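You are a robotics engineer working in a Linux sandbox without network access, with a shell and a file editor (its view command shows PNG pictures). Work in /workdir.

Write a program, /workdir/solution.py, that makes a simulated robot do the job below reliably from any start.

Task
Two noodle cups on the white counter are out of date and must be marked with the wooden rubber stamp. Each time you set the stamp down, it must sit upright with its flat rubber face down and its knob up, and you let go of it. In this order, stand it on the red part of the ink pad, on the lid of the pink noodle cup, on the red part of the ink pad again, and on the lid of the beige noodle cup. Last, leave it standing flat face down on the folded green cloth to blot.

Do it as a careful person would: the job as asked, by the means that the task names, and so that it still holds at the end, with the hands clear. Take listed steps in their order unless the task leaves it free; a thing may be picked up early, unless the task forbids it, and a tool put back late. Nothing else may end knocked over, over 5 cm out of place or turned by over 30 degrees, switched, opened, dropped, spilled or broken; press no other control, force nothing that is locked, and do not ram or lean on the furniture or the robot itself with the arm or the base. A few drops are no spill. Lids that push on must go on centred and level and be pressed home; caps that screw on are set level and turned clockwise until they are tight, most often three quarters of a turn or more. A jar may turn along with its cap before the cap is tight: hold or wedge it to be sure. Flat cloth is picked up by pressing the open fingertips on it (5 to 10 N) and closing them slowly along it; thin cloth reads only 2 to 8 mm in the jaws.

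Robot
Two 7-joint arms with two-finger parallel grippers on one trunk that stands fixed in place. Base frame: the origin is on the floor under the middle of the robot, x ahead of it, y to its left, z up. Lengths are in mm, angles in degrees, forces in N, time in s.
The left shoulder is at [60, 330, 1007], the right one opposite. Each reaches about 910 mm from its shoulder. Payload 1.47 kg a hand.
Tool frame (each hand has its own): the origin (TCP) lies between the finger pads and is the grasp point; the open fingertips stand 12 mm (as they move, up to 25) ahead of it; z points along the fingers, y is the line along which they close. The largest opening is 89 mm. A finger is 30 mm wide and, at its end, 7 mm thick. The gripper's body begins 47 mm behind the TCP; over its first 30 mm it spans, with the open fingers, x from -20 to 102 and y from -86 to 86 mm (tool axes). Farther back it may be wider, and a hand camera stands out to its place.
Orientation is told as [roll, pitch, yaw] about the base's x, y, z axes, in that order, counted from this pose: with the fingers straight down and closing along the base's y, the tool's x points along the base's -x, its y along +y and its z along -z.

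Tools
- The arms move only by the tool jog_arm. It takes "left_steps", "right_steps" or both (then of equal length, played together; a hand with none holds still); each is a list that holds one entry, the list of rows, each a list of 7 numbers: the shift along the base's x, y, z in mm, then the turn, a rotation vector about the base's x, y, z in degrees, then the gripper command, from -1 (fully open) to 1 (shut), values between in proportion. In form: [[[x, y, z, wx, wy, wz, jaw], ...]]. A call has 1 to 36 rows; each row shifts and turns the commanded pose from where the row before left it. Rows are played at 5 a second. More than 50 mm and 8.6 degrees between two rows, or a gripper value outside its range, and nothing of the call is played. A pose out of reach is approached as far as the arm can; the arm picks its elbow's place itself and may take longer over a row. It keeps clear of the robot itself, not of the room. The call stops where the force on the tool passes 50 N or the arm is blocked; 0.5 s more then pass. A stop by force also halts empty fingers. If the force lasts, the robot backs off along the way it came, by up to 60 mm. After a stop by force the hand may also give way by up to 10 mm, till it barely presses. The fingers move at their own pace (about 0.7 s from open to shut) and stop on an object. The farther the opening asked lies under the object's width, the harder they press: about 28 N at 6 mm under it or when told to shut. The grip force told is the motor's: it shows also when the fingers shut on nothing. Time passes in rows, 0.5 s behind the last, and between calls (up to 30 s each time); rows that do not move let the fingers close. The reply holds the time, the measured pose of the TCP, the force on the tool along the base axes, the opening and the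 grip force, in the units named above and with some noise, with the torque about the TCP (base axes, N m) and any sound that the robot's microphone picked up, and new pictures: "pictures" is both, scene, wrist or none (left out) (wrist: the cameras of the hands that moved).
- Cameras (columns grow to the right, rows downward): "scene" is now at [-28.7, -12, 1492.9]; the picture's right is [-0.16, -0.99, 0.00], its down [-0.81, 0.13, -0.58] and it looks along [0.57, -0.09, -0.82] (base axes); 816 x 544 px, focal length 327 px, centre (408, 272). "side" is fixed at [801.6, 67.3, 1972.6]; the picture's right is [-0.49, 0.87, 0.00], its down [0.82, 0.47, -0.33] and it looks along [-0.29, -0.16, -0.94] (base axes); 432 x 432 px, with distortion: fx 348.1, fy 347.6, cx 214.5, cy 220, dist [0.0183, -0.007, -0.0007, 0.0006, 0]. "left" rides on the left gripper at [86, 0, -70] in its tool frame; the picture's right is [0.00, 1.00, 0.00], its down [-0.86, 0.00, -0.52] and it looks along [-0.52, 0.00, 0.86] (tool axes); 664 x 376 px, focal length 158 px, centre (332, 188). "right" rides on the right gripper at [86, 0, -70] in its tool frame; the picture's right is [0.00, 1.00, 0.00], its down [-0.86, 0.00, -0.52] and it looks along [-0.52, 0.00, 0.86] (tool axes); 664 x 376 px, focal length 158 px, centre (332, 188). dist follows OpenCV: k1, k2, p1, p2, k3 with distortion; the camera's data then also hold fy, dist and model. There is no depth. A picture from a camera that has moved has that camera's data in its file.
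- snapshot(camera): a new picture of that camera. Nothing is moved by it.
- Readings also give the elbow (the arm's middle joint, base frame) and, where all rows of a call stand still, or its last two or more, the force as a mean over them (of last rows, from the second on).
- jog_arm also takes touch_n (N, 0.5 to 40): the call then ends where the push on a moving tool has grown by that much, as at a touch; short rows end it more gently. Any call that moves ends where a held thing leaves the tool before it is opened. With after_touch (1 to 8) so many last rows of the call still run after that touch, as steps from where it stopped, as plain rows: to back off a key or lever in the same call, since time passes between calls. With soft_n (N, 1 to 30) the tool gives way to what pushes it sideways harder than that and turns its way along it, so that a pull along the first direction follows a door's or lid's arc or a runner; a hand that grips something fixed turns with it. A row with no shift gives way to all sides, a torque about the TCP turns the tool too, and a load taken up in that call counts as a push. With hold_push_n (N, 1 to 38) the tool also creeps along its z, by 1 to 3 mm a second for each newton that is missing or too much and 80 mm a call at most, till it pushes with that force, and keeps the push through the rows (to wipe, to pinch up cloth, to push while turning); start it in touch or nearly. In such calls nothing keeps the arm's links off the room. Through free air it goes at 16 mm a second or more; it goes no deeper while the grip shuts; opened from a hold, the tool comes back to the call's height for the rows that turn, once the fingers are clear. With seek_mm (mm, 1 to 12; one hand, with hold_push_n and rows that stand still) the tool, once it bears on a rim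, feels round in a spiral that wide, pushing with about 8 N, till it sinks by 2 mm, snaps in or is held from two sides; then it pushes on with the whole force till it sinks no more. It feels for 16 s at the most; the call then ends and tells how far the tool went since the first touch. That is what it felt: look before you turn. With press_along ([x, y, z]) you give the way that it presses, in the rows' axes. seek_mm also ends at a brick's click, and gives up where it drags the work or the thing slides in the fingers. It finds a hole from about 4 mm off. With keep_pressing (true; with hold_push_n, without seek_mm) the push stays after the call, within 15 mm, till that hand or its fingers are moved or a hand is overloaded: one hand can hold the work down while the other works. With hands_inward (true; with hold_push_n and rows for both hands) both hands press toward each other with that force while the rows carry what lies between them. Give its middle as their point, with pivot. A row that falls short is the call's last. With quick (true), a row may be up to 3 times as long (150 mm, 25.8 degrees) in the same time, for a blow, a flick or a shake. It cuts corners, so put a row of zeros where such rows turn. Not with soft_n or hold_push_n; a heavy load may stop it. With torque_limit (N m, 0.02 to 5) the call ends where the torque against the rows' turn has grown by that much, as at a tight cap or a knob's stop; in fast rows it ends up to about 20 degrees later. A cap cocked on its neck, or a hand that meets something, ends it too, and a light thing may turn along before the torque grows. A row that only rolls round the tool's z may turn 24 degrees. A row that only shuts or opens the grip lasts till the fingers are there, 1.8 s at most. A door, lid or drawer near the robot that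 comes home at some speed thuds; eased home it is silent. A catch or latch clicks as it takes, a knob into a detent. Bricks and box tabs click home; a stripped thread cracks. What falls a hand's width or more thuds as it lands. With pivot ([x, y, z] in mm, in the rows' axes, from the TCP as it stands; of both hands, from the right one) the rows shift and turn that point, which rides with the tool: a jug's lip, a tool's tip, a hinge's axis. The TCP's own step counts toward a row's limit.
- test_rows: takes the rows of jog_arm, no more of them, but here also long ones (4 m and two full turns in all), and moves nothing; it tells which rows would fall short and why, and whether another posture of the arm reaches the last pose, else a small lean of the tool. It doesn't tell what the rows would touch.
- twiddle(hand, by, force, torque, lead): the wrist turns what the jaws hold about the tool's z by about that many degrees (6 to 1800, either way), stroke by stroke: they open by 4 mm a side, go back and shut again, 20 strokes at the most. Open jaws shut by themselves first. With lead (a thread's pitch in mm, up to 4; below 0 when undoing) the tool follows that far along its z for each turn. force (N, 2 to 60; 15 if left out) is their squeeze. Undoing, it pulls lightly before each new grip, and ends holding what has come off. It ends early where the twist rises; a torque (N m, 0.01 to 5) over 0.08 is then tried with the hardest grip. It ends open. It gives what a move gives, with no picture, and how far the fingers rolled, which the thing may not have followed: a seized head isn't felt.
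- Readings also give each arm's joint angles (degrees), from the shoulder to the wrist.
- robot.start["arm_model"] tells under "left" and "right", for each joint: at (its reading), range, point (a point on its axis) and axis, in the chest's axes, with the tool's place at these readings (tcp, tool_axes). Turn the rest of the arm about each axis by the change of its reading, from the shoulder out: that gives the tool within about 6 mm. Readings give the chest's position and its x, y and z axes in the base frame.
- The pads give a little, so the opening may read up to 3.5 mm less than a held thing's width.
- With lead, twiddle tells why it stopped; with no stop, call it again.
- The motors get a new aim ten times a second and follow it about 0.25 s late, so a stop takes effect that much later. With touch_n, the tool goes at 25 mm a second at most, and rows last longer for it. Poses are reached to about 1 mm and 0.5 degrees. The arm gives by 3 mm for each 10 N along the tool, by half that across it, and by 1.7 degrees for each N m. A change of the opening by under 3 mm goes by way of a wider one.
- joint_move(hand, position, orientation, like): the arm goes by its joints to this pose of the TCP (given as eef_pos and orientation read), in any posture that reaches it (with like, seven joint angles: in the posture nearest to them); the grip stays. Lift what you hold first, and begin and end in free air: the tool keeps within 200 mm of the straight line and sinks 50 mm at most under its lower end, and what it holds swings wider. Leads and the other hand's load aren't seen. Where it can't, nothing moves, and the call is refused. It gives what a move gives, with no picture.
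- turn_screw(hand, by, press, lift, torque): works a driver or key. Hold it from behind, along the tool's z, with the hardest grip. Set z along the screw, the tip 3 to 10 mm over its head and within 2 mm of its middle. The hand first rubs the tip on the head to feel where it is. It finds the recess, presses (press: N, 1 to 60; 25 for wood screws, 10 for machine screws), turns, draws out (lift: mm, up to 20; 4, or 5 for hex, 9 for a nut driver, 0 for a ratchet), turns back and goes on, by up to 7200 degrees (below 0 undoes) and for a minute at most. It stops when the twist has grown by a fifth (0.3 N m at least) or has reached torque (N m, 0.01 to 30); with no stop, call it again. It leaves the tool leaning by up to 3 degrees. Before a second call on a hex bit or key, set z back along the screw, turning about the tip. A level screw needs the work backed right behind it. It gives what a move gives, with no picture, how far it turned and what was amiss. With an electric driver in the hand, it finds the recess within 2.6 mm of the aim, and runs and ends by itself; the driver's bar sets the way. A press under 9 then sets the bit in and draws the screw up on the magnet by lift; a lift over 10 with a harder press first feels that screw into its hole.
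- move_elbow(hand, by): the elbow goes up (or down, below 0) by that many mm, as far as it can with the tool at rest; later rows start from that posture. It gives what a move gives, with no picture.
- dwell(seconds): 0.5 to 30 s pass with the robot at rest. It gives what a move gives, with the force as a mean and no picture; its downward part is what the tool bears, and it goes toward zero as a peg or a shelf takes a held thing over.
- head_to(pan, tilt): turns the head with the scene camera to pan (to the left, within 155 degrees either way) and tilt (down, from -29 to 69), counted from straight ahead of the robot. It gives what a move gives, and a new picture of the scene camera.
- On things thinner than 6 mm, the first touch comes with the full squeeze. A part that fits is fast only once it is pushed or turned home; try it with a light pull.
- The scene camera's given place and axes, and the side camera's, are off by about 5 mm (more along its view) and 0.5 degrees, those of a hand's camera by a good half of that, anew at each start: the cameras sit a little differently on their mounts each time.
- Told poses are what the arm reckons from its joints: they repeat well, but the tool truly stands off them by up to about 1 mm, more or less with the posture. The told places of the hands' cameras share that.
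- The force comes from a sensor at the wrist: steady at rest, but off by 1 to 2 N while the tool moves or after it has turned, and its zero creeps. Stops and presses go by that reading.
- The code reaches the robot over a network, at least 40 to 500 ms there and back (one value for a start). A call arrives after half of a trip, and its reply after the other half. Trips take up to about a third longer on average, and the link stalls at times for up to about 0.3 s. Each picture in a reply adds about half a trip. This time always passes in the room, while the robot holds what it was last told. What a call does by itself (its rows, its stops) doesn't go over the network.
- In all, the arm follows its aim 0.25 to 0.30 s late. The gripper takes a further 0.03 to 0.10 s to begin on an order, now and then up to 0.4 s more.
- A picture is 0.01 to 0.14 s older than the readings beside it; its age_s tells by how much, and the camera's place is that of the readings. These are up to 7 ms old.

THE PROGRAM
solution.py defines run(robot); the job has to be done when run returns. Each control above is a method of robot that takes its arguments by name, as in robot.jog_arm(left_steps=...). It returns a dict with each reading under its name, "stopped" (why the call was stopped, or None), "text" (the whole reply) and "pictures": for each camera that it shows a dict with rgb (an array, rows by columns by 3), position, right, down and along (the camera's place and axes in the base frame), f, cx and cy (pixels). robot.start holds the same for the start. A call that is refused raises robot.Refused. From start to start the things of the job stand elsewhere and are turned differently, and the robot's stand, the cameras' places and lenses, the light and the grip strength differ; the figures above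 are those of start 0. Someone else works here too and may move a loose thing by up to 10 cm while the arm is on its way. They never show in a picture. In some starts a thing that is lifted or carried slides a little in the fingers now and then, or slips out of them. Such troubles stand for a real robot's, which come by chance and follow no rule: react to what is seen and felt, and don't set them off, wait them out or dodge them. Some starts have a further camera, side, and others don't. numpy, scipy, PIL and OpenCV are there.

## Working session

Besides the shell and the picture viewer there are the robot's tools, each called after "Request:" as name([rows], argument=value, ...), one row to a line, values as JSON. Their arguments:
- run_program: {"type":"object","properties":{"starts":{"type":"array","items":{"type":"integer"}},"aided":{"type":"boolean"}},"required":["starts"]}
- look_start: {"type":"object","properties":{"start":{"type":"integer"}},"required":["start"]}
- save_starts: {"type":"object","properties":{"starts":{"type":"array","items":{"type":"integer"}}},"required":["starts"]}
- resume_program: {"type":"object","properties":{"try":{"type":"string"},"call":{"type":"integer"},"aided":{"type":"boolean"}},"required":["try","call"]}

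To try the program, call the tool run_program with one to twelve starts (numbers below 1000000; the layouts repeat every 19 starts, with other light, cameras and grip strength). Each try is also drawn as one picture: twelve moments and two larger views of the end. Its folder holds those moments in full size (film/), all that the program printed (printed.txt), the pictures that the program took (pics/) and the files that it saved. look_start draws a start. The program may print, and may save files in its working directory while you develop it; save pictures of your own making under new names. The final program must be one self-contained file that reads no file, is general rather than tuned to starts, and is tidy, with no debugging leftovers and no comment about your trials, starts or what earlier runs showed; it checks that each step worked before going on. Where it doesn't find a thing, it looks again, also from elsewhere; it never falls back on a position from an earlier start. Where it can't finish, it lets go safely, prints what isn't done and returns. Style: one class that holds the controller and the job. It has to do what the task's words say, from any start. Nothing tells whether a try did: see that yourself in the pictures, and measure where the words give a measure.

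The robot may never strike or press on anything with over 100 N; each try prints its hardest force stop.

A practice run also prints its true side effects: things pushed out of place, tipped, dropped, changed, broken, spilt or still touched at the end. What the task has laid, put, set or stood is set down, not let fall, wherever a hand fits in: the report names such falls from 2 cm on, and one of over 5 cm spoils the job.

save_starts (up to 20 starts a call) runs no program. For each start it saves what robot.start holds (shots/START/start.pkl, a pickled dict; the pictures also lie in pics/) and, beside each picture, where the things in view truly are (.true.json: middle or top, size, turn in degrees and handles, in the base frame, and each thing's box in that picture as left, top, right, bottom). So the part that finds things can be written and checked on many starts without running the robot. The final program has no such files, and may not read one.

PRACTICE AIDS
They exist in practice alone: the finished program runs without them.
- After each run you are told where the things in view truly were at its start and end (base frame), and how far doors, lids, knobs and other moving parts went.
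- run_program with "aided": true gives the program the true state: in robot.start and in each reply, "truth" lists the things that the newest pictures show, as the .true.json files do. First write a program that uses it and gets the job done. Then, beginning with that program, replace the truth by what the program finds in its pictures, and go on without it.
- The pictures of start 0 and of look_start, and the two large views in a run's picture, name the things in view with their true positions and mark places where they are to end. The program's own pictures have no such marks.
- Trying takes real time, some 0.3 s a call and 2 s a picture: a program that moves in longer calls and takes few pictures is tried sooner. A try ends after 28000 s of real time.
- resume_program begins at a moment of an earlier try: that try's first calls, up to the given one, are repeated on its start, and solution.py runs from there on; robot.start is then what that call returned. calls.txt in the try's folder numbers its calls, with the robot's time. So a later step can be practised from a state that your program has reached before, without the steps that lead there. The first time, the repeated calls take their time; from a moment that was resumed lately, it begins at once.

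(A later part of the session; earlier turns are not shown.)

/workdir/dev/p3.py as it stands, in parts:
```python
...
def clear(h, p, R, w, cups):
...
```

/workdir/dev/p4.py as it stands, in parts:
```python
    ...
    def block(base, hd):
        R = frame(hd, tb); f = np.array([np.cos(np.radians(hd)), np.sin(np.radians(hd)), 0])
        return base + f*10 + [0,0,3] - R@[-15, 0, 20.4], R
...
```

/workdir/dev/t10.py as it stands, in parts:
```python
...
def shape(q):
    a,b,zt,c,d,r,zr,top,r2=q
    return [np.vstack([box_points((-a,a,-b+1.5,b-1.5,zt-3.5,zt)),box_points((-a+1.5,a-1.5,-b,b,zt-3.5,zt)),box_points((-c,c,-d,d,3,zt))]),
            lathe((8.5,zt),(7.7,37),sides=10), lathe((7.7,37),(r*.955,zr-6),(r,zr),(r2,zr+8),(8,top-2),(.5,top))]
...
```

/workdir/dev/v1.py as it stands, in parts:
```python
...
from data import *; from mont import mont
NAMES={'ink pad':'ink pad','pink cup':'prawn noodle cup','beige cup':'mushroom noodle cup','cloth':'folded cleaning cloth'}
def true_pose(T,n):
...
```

```bash
cd /workdir
cat > src/a_geometry.py <<'EOF'
"""Mark two noodle cups with a rubber stamp, inking it before each, then blot it on the cloth.

Things are found by fitting their outlines to colour maps of the pictures. For each step a
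grip is chosen that the arm can use both where the stamp is and where it has to go; where no
arm reaches both, the stamp is passed from hand to hand in the air. Poses are 4 x 4 matrices
in the base frame, in mm; angles are in degrees.
"""
import cv2
import numpy as np
from numpy.linalg import inv, norm
from scipy.optimize import minimize
from scipy.spatial.transform import Rotation

STEPS = ('ink pad', 'pink cup', 'ink pad', 'beige cup', 'cloth')
CUPS = ('pink cup', 'beige cup')
ATTEMPTS = 8

COUNTER, LID = 800., 912.
TOP = {'ink pad': 814., 'pink cup': LID, 'beige cup': LID, 'cloth': 820.}
# Seen from above, each thing is a box with rounded corners: half length, half width, radius.
FOOTPRINT = {'ink pad': (55, 36, 0), 'pink cup': (0, 0, 72), 'beige cup': (0, 0, 72),
             'cloth': (80, 80, 0)}
WORK_AREA = np.array([[400., -760.], [1000., 560.]])

SIDE = {'left': 1, 'right': -1}
OTHER = {'left': 'right', 'right': 'left'}
SHOULDER = {hand: np.array([60., 330. * side, 1007.]) for hand, side in SIDE.items()}
REST_POSTURE = [0, -30, 0, 120, 0, 70, 0]
WRIST_BEHIND_TCP, WRIST_OFFSET, ARM_LENGTH = 247., 76., 642.
FULL_OPENING = 89.
UNTURNED_TOOL = np.diag([-1., 1., -1.])
UP = np.array([0., 0., 1.])

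# The stamp's frame: origin in the middle of the rubber face, x along the block, z to the knob.
KNOB = np.array([0., 0., 61.])
MIDDLE = np.array([0., 0., 33.])
# The stamp is held by its knob or by the ends of its block: the width there, and the jaws' to fit.
WIDTH = {'knob': 31., 'block': 62.}
OPENING = {'knob': 66., 'block': FULL_OPENING}


# ---------------------------------------------------------------- geometry

def pose(position=(0, 0, 0), rotation=np.eye(3)):
    result = np.eye(4)
    result[:3, :3], result[:3, 3] = rotation, position
    return result


def turn(x=0., y=0., z=0.):
    return Rotation.from_rotvec([x, y, z], degrees=True).as_matrix()


def aim(heading, tilt):
    """Tool axes with the fingers tilted from straight down toward heading, camera on top."""
    return turn(z=heading) @ turn(y=-tilt) @ np.diag([1., -1., -1.])


def shifted(poses, by):
    result = np.array(poses)
    result[..., :3, 3] += by
    return result


def raised(poses, by):
    return shifted(poses, np.multiply.outer(by, UP))


def apply(poses, points):
    """Points (P x 3) as carried by one pose, or by each of many."""
    return points @ np.swapaxes(poses[..., :3, :3], -1, -2) + poses[..., None, :3, 3]


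def step_between(a, b):
    """Shift and rotation vector that lead from pose a to pose b."""
    spin = Rotation.from_matrix(b[:3, :3] @ a[:3, :3].T).as_rotvec(degrees=True)
    return np.r_[b[:3, 3] - a[:3, 3], spin]


def between(a, b, count=9):
    step = step_between(a, b)
    return [pose(a[:3, 3] + part * step[:3], turn(*part * step[3:]) @ a[:3, :3])
            for part in np.linspace(0, 1, count)]


def distance(a, b):
    return norm(a[..., :3, 3] - b[..., :3, 3], axis=-1)


def twist(a, b):
    """The angle of the turn that leads from one orientation to the other."""
    trace = (a[..., :3, :3] * b[..., :3, :3]).sum((-1, -2))
    return np.degrees(np.arccos(np.clip((trace - 1) / 2, -1, 1)))


def unit(vectors):
    return vectors / (norm(vectors, axis=-1, keepdims=True) + 1e-9)


def angle(a, b):
    return np.degrees(np.arccos(np.clip((unit(a) * unit(b)).sum(-1), -1, 1)))


def bearing(vectors):
    return np.degrees(np.arctan2(vectors[..., 1], vectors[..., 0]))


def box_points(box, spacing=np.inf):
    """A grid on the surface of a box given as (x0, x1, y0, y1, z0, z1)."""
    low, high = np.sort(np.reshape(box, (3, 2)).astype(float)).T
    axes = [np.linspace(a, b, 2 + int((b - a) / spacing)) for a, b in zip(low, high)]
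    grid = np.stack(np.meshgrid(*axes), -1).reshape(-1, 3)
    return grid[((grid == low) | (grid == high)).any(1)]


def box_distance(points, box):
    low, high = np.sort(np.reshape(box, (3, 2))).T
    return norm(points - np.clip(points, low, high), axis=-1)


def lathe(*profile, sides=20):
    """Points of a round body given by (radius, height) pairs."""
    a = np.linspace(0, 2 * np.pi, sides, endpoint=False)
    return np.vstack([np.c_[r * np.cos(a), r * np.sin(a), np.full(sides, z)] for r, z in profile])


def outside(points, place, footprint):
    """How far points lie outside a footprint, as seen from above."""
    local = np.abs((points[..., :2] - place[:2, 3]) @ place[:2, :2])
    return norm(np.maximum(local - footprint[:2], 0), axis=-1) - footprint[2]


# ---------------------------------------------------------------- the hand and the stamp

def fingertip(opening):
    """How far the fingertips stand ahead of the TCP."""
    return np.sqrt(55 ** 2 - (opening / 2 - 9) ** 2) - 30


def hand_boxes(opening):
    """Finger plates, finger backs, links, palm, body, camera and its bracket, in tool axes."""
    y, tip = opening / 2, fingertip(opening)
    finger = [(-15, 15, y, y + 8, tip - 38, tip),
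              (-10, 10, y + 2, y + 14, tip - 55, tip - 30),
              (-16, 16, y - 4, y + 26, tip - 66, tip - 44),
              (-16, 16, 10, y + 42, -85, tip - 60)]
    both = [(x0, x1, s * y0, s * y1, z0, z1) for x0, x1, y0, y1, z0, z1 in finger for s in (1, -1)]
    return both + [(-23, 23, -48, 48, -78, -46), (-42, 42, -48, 48, -190, -78),
                   (70, 104, -17, 17, -92, -55), (40, 90, -9, 9, -130, -88)]


def hand_balls(*openings):
    """The hand and the wrist at these openings as balls (x, y, z, radius) to be kept clear."""
    parts = [(lathe((WRIST_OFFSET, -WRIST_BEHIND_TCP), sides=8), 58)]
    for opening in openings:
        boxes = hand_boxes(opening)
        parts += [(box_points(box), 3) for box in boxes[:4]]
        parts += [(box_points(box, 60), 8) for box in boxes[4:]]
    return np.unique(np.vstack([np.c_[points, np.full(len(points), radius)]
                                for points, radius in parts]), axis=0)


def grips_on(part):
    """Tool poses in the stamp's frame that hold this part, and how awkward each one is."""
    grips, costs = [], []
    if part == 'knob':
        for heading in range(0, 360, 15):
            for tilt in (10, 20, 28, 36, 44, 52, 60, 70, 80, 90):
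                axes = aim(heading, tilt)
                grips.append(pose(KNOB - 8 * axes[:, 2], axes))
                costs.append(((tilt - 26) / 25) ** 2)
    else:
        for side in (1, -1):
            for tilt in (52, 62, 72, 81, 90):
                axes = aim(90 * side, tilt)
                lowest_corner = axes @ [-15, 0, fingertip(WIDTH[part])]
                grips.append(pose([0, 9 * side, 4] - lowest_corner, axes))
                costs.append(4 + ((tilt - 68) / 15) ** 2)
    camera_below = np.array(grips) @ pose(rotation=turn(z=180))
    return np.vstack([grips, camera_below]), np.r_[costs, np.add(costs, 2)]


def hands_fit(knob_grip, block_grip):
    """Whether one hand can come to the knob, or leave it, while the other is at the block."""
    def swept(part):
        boxes = hand_boxes(WIDTH[part]) + hand_boxes(OPENING[part])
        return [(*box[:4], box[4] - 60, box[5]) for box in boxes] + [(-70, 70, -70, 70, -380, -190)]

    if angle(knob_grip[:3, 2], block_grip[:3, 2]) < 70:
        return False
    points = np.vstack([box_points(box, 9 if box[5] > -20 else 22) for box in swept('block')])
    points = apply(inv(knob_grip) @ block_grip, points)
    return all(box_distance(points, box).min() > 4 for box in swept('knob'))


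def easy_pose(hand, positions):
    """The orientations that suit an arm best at these positions."""
    heading = np.radians(bearing(positions - SHOULDER[hand]))
    return Rotation.from_rotvec(np.multiply.outer(heading, UP).reshape(-1, 3)).as_matrix().reshape(
        *np.shape(heading), 3, 3) @ aim(0, 28)


def strain(hand, tools):
    """How hard these tool poses are for an arm, there and at carrying height; inf if too far."""
    along, easy = tools[..., :3, 2], easy_pose(hand, tools[..., :3, 3])
    stretch = 0
    for places in (tools, raised(tools, np.maximum(LID + 95 - tools[..., 2, 3], 0))):
        to_shoulder = SHOULDER[hand] - places[..., :3, 3] + WRIST_BEHIND_TCP * along
        inward = unit(to_shoulder - along * (to_shoulder * along).sum(-1, keepdims=True))
        stretch = np.maximum(stretch, norm(to_shoulder - WRIST_OFFSET * inward, axis=-1))
    cost = ((angle(along, easy[..., 2]) / 35) ** 2 + (twist(tools, easy) / 60) ** 2
            + (np.maximum(stretch - 590, 0) / 40) ** 2)
    return np.where(stretch < ARM_LENGTH, cost, np.inf)


def best_first(costs, count=10):
    """Indices of some finite costs: the lowest ones, then ever more thinly spread."""
    order = np.argsort(costs, axis=None)[:np.isfinite(costs).sum()]
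    ranks = np.unique((1.6 ** np.arange(count)).astype(int) - 1)
    return order[ranks[ranks < len(order)]]


GRIPS = {part: grips_on(part) for part in WIDTH}
BALLS = {part: hand_balls(WIDTH[part], OPENING[part]) for part in WIDTH}
PARKED = {hand: pose((380, 480 * side, 1130), aim(0, 30)) for hand, side in SIDE.items()}
STAMP_POINTS = np.vstack([box_points((-31, 31, -16, 16, 0, 18)), lathe((16, 61), (8, 77), sides=8)])


EOF
cat > src/b_vision.py <<'EOF'
# ---------------------------------------------------------------- vision

# Outlines are unions of convex parts. A thing to stand the stamp on has its origin on its top.
CUP_SHAPE = [lathe((66, 0), (47, COUNTER - LID), sides=32)]
SHAPES = {
    'ink pad': [box_points((-50, 50, -31, 31, 0, 0))],
    'pink cup': CUP_SHAPE,
    'beige cup': CUP_SHAPE,
    'cloth': [box_points((-76, 76, -76, 76, -16, -3))],
    'stamp': [box_points((-29.7, 29.7, -13.8, 13.8, 3, 16.5)),
              lathe((8.5, 16), (7.7, 37), sides=10),
              lathe((7.7, 37), (14.4, 56.5), (15.1, 62.5), (12.3, 70.5), (8, 75), (.5, 77))],
}
# The stamp's paper label and its rubber face, each clockwise as seen from outside.
NOT_WOOD = [np.array([[-25, 14, 6], [25, 14, 6], [25, 14, 14], [-25, 14, 14.]]),
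            np.array([[-29, -14, 1], [29, -14, 1], [29, 14, 1], [-29, 14, 1.]])]
OPEN_FINGERS = [np.array([(x, side * y, z) for x in (-14.7, 14.7) for y, z in (
    (44.6, 10.3), (51.9, 10.3), (44.6, -28), (53.4, -28))]) for side in (1, -1)]

# Hue and saturation after white balance: first what a thing surely is, then what it may be
# (print on the cups, red light thrown back on the wood).
COLOURS = {
    'stamp': ((19, 36, .33, .70), (8, 38, .30, .75)),
    'ink pad': ((-6, 10, .38, .92), (-8, 12, .22, .95)),
    'pink cup': ((-30, -2, .14, .46), (-30, 48, .085, .80)),
    'beige cup': ((27, 47, .13, .37), (5, 50, .085, .80)),
    'cloth': ((100, 140, .19, .60), (90, 150, .15, .70)),
}
GOOD_MATCH = .75


def make_view(picture):
    """A picture's camera, with its colours balanced on the bright neutral surfaces."""
    rgb = picture['rgb']
    if picture.get('dist') is not None:
        lens = np.array([[picture['f'], 0, picture['cx']],
                         [0, picture.get('fy', picture['f']), picture['cy']], [0, 0, 1]])
        rgb = cv2.undistort(rgb, lens, np.array(picture['dist'], float))
    rgb = cv2.GaussianBlur(rgb.astype(np.float32) + 1, (0, 0), .6)
    some = rgb[::4, ::4].reshape(-1, 3)
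    neutral = some[(some.max(1) < 250) & (some.min(1) > 50) & (some.max(1) < 1.3 * some.min(1))]
    if len(neutral) < 100:
        neutral = some
    white = np.median(neutral[neutral.sum(1) >= np.median(neutral.sum(1))], axis=0)
    hue, saturation, value = cv2.split(cv2.cvtColor(rgb / white, cv2.COLOR_RGB2HSV))
    return {'position': np.array(picture['position'], float),
            'axes': np.column_stack([picture['right'], picture['down'], picture['along']]),
            'f': picture['f'], 'centre': np.array([picture['cx'], picture['cy']]),
            'hue': (hue + 60) % 360 - 60, 'saturation': saturation, 'value': value,
            'covers': [], 'maps': {}}


def colour_map(view, name):
    """Per pixel: 1 for the thing's colour, -1 for another, 0 where it tells nothing."""
    def within(hue_low, hue_high, low, high):
        hue, saturation = view['hue'], view['saturation']
        return np.clip(np.minimum(np.minimum(hue - hue_low, hue_high - hue) / 2,
                                  np.minimum(saturation - low, high - saturation) / .035), -1, 1)

    if name not in view['maps']:
        sure, possible = COLOURS[name]
        weight = np.maximum(within(*sure), np.minimum(within(*possible), 0))
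        view['maps'][name] = weight * (view['value'] > .13)
    return view['maps'][name]


def depth(view, points):
    return (points - view['position']) @ view['axes'][:, 2]


def project(view, points):
    local = (points - view['position']) @ view['axes']
    return view['centre'] + view['f'] * local[..., :2] / np.maximum(local[..., 2:], 8)


def at_height(view, pixel, z):
    """The point at height z that shows at this pixel."""
    ray = view['axes'] @ np.r_[(pixel - view['centre']) / view['f'], 1]
    return view['position'] + ray * (z - view['position'][2]) / min(ray[2], -1e-3)


def paint(canvas, pixels, value=1):
    corners = np.round((np.clip(pixels, -2000, 3000) - .5) * 16).astype(np.int32)
    cv2.fillConvexPoly(canvas, cv2.convexHull(corners), value, shift=4)


def range_to(view, name, place):
    return norm(apply(place, np.vstack(SHAPES[name])).mean(0) - view['position'])


def cover(view, name, parts, place, brightest=np.inf):
    """Notes the pixels that these convex parts may hide, but for those too bright for them."""
    mask = np.zeros(view['value'].shape, np.uint8)
    for points in (apply(place, part) for part in parts):
        if depth(view, points).min() > 8:
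            paint(mask, project(view, points))
    mask = cv2.dilate(mask, np.ones((3, 3), np.uint8)) & (view['value'] < brightest)
    nearness = range_to(view, name, place) if name in SHAPES else 0
    view['covers'].append((name, nearness, cv2.dilate(mask, np.ones((3, 3), np.uint8))))


def window_on(view, name, place):
    """An enlarged cut of the colour map round the thing; hidden pixels tell nothing against it."""
    pixels = project(view, apply(place, np.vstack(SHAPES[name])))
    low, high = pixels.min(0), pixels.max(0)
    size = np.clip((high - low).max(), 8, 600)
    corner, scale = (low + high) / 2 - .85 * size, 200 / (1.7 * size)
    shift = (.5 - corner) * scale - .5
    warp = np.array([[scale, 0, shift[0]], [0, scale, shift[1]]])
    shown, farness = np.ones(view['value'].shape, np.uint8), range_to(view, name, place)
    for other, nearness, mask in view['covers']:
        if other != name and nearness < farness:
            shown &= 1 - mask
    shown = cv2.warpAffine(shown, warp, (200, 200))
    weight = cv2.warpAffine(colour_map(view, name), warp, (200, 200))
    if name == 'stamp':  # thin streaks of its colour are print on a cup
        solid = cv2.morphologyEx(weight, cv2.MORPH_OPEN, np.ones((7, 7), np.uint8))
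        weight = np.minimum(weight, np.maximum(solid, 0))
    return {'view': view, 'corner': corner, 'scale': scale, 'shown': shown,
            'weight': np.where(shown, weight, np.maximum(weight, 0))}


def outline(window, name, place):
    """The mask of the thing's own colour in a window, if it stood at this place."""
    def pixels(points):
        return (project(window['view'], apply(place, points)) - window['corner']) * window['scale']

    mask = np.zeros((200, 200), np.uint8)
    paint(mask, pixels(SHAPES[name][0]))
    for patch in map(pixels, NOT_WOOD if name == 'stamp' else ()):
        if cv2.contourArea(patch.astype(np.float32), oriented=True) > 0:
            paint(mask, patch, 0)
    for part in SHAPES[name][1:]:
        paint(mask, pixels(part))
    return mask


def match(view, name, place, least_shown=.3):
    """How well the picture agrees with the thing at this place, from 0 (or hidden) to 1."""
    window = window_on(view, name, place)
    inside = outline(window, name, place)
    shown = (inside * np.maximum(window['shown'], window['weight'])).sum()
    if shown <= least_shown * inside.sum():
        return 0.
    around = cv2.dilate(inside, np.ones((25, 25), np.uint8)) - inside
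    right, wrong = np.maximum(window['weight'], 0), np.maximum(-window['weight'], 0)
    hits = (right * inside).sum()
    misses = (wrong * inside).sum() + (right * around).sum()
    return float(hits / max(hits + misses, (.8 if name == 'stamp' else .5) * shown))


def descend(cost, count, sizes=(1., -.5)):
    """Looks for the least cost near zero, with a fresh simplex of each given size."""
    x = np.zeros(count)
    for size in sizes:
        simplex = x + np.vstack([np.zeros(count), size * np.eye(count)])
        x = minimize(cost, x, method='Nelder-Mead', options={
            'initial_simplex': simplex, 'xatol': .03, 'fatol': 1e-3, 'maxfev': 70 * count}).x
    return x


def camera_offset(view, tool, brightness):
    """How far a hand camera sits off its told place (tool axes), by the dark open fingers."""
    pixels = project(view, apply(tool, np.vstack(OPEN_FINGERS)))
    corner = np.maximum(pixels.min(0) - [25, 18], 0).astype(int)
    width, height = (np.ptp(pixels, axis=0) * [1, .65] + [50, 18]).astype(int)
    cut = cv2.GaussianBlur(brightness.astype(np.float32), (0, 0), .5)
    cut = cut[corner[1]:corner[1] + height, corner[0]:corner[0] + width]
    dark = np.percentile(cut, 6) + 1
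    level = (dark + np.maximum(cv2.dilate(cut, np.ones((9, 9), np.uint8)), 2.5 * dark)) / 2
    weight = np.clip((level - cut) / (.6 * (level - dark)), -1, 1).astype(np.float32)
    weight = cv2.resize(weight, None, fx=3, fy=3)

    def misfit(x):
        mask = np.zeros(weight.shape, np.uint8)
        for finger in OPEN_FINGERS:
            paint(mask, 3 * (project(view, apply(tool, finger - 3 * x)) - corner))
        return .001 * x @ x - np.vdot(weight, mask) / 25000

    return 3 * descend(misfit, 3, (1., -.5, .3))


def fit(views, name, guess, leeway, axes=np.eye(3), pivot=MIDDLE):
    """Moves the thing till its outline fits the pictures.

    leeway holds the likely errors of the guess along the given axes and about them (through
    the pivot, a point of the thing), 0 for none.
    """
    free = np.flatnonzero(leeway)
    windows = [window_on(view, name, guess) for view in views]
    area = sum(float(outline(w, name, guess).sum()) for w in windows) + 1
    pivot = apply(guess, pivot[None])[0]

    def moved(x):
        step = np.zeros(6)
        step[free] = x * np.asarray(leeway)[free]
        spin = turn(*axes @ step[3:])
        return pose(pivot + axes @ step[:3] - spin @ pivot, spin) @ guess

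    def misfit(x):
        place = moved(x)
        gain = sum(np.vdot(w['weight'], outline(w, name, place)) for w in windows)
        return .003 * x @ x - gain / area

    return moved(descend(misfit, len(free)))


def fit_stamp(views, guess, leeway, **about):
    """The stamp fitted with its label to either side, as (agreement, pose)."""
    found = []
    for half_turn in (np.eye(4), pose(rotation=turn(z=180))):
        place = fit(views, 'stamp', guess @ half_turn, leeway, **about)
        found.append((min(match(view, 'stamp', place) for view in views), place @ half_turn))
    return max(found, key=lambda pair: pair[0])


def sliding(spread, name='stamp'):
    """The leeway of a thing that may have slid on what it rests on."""
    return spread, spread, 0, 0, 0, 0 if name in CUPS else 1.5 * spread


def blobs(view, name, height, area):
    """Middle pixels of the patches of the thing's colour that suit its place and its area."""
    mask = (cv2.GaussianBlur(colour_map(view, name), (0, 0), 1.2) > .15).astype(np.uint8)
    mask = cv2.morphologyEx(mask, cv2.MORPH_CLOSE, np.ones((5, 5), np.uint8))
    _, _, stats, middles = cv2.connectedComponentsWithStats(mask)
    for count, pixel in zip(stats[1:, cv2.CC_STAT_AREA], middles[1:] + .5):
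        point = at_height(view, pixel, height)
        share = count * (depth(view, point) / view['f']) ** 2 / area
        if .15 < share < 4 and (np.clip(point[:2], *WORK_AREA) == point[:2]).all():
            yield pixel


def locate(view, name, last=None):
    """The pose of the pad, a cup or the cloth: near its last one, else anywhere; or None."""
    if last is not None:
        place = fit([view], name, last, sliding(6, name))
        if distance(place, last) < 20 and match(view, name, place) > GOOD_MATCH:
            return place
    middle = TOP[name] - (35 if name in CUPS else 0)
    best, found = GOOD_MATCH, None
    for pixel in blobs(view, name, middle, np.prod(np.ptp(SHAPES[name][0], axis=0)[:2])):
        point = np.r_[at_height(view, pixel, middle)[:2], TOP[name]]
        if last is not None and norm(point - last[:3, 3]) > 260:
            continue
        guesses = [pose(point, turn(z=yaw)) for yaw in range(0, 1 if name in CUPS else 180, 15)]
        place = max(guesses, key=lambda guess: match(view, name, guess))
        for spread in (15, 6):
            place = fit([view], name, place, sliding(spread, name))
        agreement = match(view, name, place, least_shown=.6)
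        if agreement > best:
            best, found = agreement, place
    return found


def resting_poses(view, pixel, floor):
    """The stamp with its middle at a pixel: standing, on a long side, or on its block's end."""
    for leans in ([turn()], [turn(x=90), turn(x=-90)], [turn(y=110), turn(y=-110)]):
        places = []
        for rotation in (turn(z=yaw) @ lean for lean in leans for yaw in range(0, 360, 20)):
            height = floor - ((STAMP_POINTS - MIDDLE) @ rotation.T)[:, 2].min()
            places.append(pose(at_height(view, pixel, height) - rotation @ MIDDLE, rotation))
        yield places


def search_stamp(views, things):
    """Likely poses of the stamp at rest on the counter or on a thing, best first."""
    view, found = views[0], []
    for name, floor in [(None, COUNTER)] + [(name, TOP[name]) for name in things]:
        for pixel in blobs(view, 'stamp', floor + 25, 2200):
            point = at_height(view, pixel, floor + 25)
            if name and outside(point, things[name], FOOTPRINT[name]) > 10:
                continue
            for guesses in resting_poses(view, pixel, floor):
                guesses.sort(key=lambda guess: -match(view, 'stamp', guess))
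                found += [fit_stamp(views, guess, sliding(8)) for guess in guesses[:2]
                          if match(view, 'stamp', guess) > .25]
    return sorted(found, key=lambda pair: -pair[0])


EOF
python3 -c "
exec(open('src/a_geometry.py').read()+open('src/b_vision.py').read())
import time
print({k:v[0].shape for k,v in GRIPS.items()},{k:v.shape for k,v in BALLS.items()})
K,B=GRIPS['knob'][0],GRIPS['block'][0]
t=time.time()
for j,tb in enumerate((52,62,72,81,90)):
    print('block tilt',tb)
    for ti,tk in enumerate((10,20,28,36,44,52,60,70,80,90)):
        print('  knob',tk,''.join('#' if hands_fit(K[h*10+ti],B[j]) else '.' for h in range(24)))
print(time.time()-t)
"

```

```text
{'knob': (480, 4, 4), 'block': (20, 4, 4)} {'knob': (194, 4), 'block': (202, 4)}
block tilt 52
  knob 10 ........................
  knob 20 ........................
  knob 28 ........................
  knob 36 ........................
  knob 44 ........................
  knob 52 ........................
  knob 60 ........................
  knob 70 ........................
  knob 80 ........................
  knob 90 ........................
block tilt 62
  knob 10 ........................
  knob 20 ........................
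  knob 28 ........................
  knob 36 ........................
  knob 44 ........................
  knob 52 ........................
  knob 60 ........................
  knob 70 ........................
  knob 80 ........................
  knob 90 ........................
block tilt 72
  knob 10 ........................
  knob 20 ........................
  knob 28 .................###....
  knob 36 ..................#.....
  knob 44 ..................#.....
  knob 52 ..................#.....
  knob 60 ..................#.....
  knob 70 ........................
  knob 80 ........................
  knob 90 ..................#.....
block tilt 81
  knob 10 ......#........#.....#..
  knob 20 ...............#######..
  knob 28 ...............#######..
  knob 36 .............#..#####..#
  knob 44 .............##.#####.##
  knob 52 #...........###.#####.##
  knob 60 #...........###..###..##
  knob 70 #...........###.#####.##
  knob 80 ..............#.#####.#.
  knob 90 ...............#######..
block tilt 90
  knob 10 ...#######....#########.
  knob 20 .....###.....###########
  knob 28 .............###########
  knob 36 .............###########
  knob 44 #...........############
  knob 52 #...........############
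  knob 60 #...........############
  knob 70 #...........############
  knob 80 #...........############
  knob 90 .............###########
1.874089002609253
```

```bash
cd /workdir && python3 - <<'EOF'
a=open('src/a_geometry.py').read()
old=a[a.index("def hands_fit"):a.index("def easy_pose")]
a=a.replace(old,'''def hands_fit(knob_grip, block_grip):
    """Whether either hand can come to the stamp, or leave it, while the other one holds it."""
    def boxes(opening, way):
        return [(*box[:4], box[4] - way, box[5])
                for box in hand_boxes(opening) + [(-70, 70, -70, 70, -320, -190)]]

    if angle(knob_grip[:3, 2], block_grip[:3, 2]) < 70:
        return False
    for at_knob, at_block in ((boxes(OPENING['knob'], 60), boxes(WIDTH['block'], 0)),
                              (boxes(WIDTH['knob'], 0), boxes(OPENING['block'], 60))):
        points = np.vstack([box_points(box, 9 if box[5] > -20 else 22) for box in at_block])
        points = apply(inv(knob_grip) @ block_grip, points)
        if any(box_distance(points, box).min() < 4 for box in at_knob):
            return False
    return True


''')
a=a.replace("for tilt in (52, 62, 72, 81, 90):","for tilt in (58, 70, 76, 83, 90):").replace("costs.append(4 + ((tilt - 68) / 15) ** 2)","costs.append(4 + ((tilt - 74) / 15) ** 2)")
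open('src/a_geometry.py','w').write(a)
EOF
python3 -c "
exec(open('src/a_geometry.py').read()+open('src/b_vision.py').read())
import time
K,B=GRIPS['knob'][0],GRIPS['block'][0]
t=time.time()
for ti,tk in enumerate((10,20,28,36,44,52,60,70,80,90)):
    print('knob',tk,' | '.join(''.join('#' if hands_fit(K[h*10+ti],B[j]) else '.' for h in range(24)) for j in range(5)))
print(time.time()-t)
"

```

```text
knob 10 ........................ | ........................ | ........................ | .....###.......##...##.. | ...#######....#########.
knob 20 ........................ | ........................ | ................#####... | ..............#########. | .....###.....###########
knob 28 ........................ | ..................#..... | .................###.... | ...............#######.. | .............###########
knob 36 ........................ | ..................#..... | .................###.... | .............#.#######.# | .............###########
knob 44 ........................ | ..................#..... | .................###.... | .............########### | #...........############
knob 52 ........................ | ........................ | ..............#...#...#. | .............##.#####.## | #...........############
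knob 60 ........................ | ........................ | ..............#...#...#. | #...........###.#####.## | #...........############
knob 70 ........................ | ........................ | ..................#..... | #...........###.#####.## | #...........############
knob 80 ........................ | ........................ | ..................#..... | .............########### | #...........############
knob 90 ........................ | ........................ | ..................#..... | ..............#########. | .............###########
1.076106309890747
```

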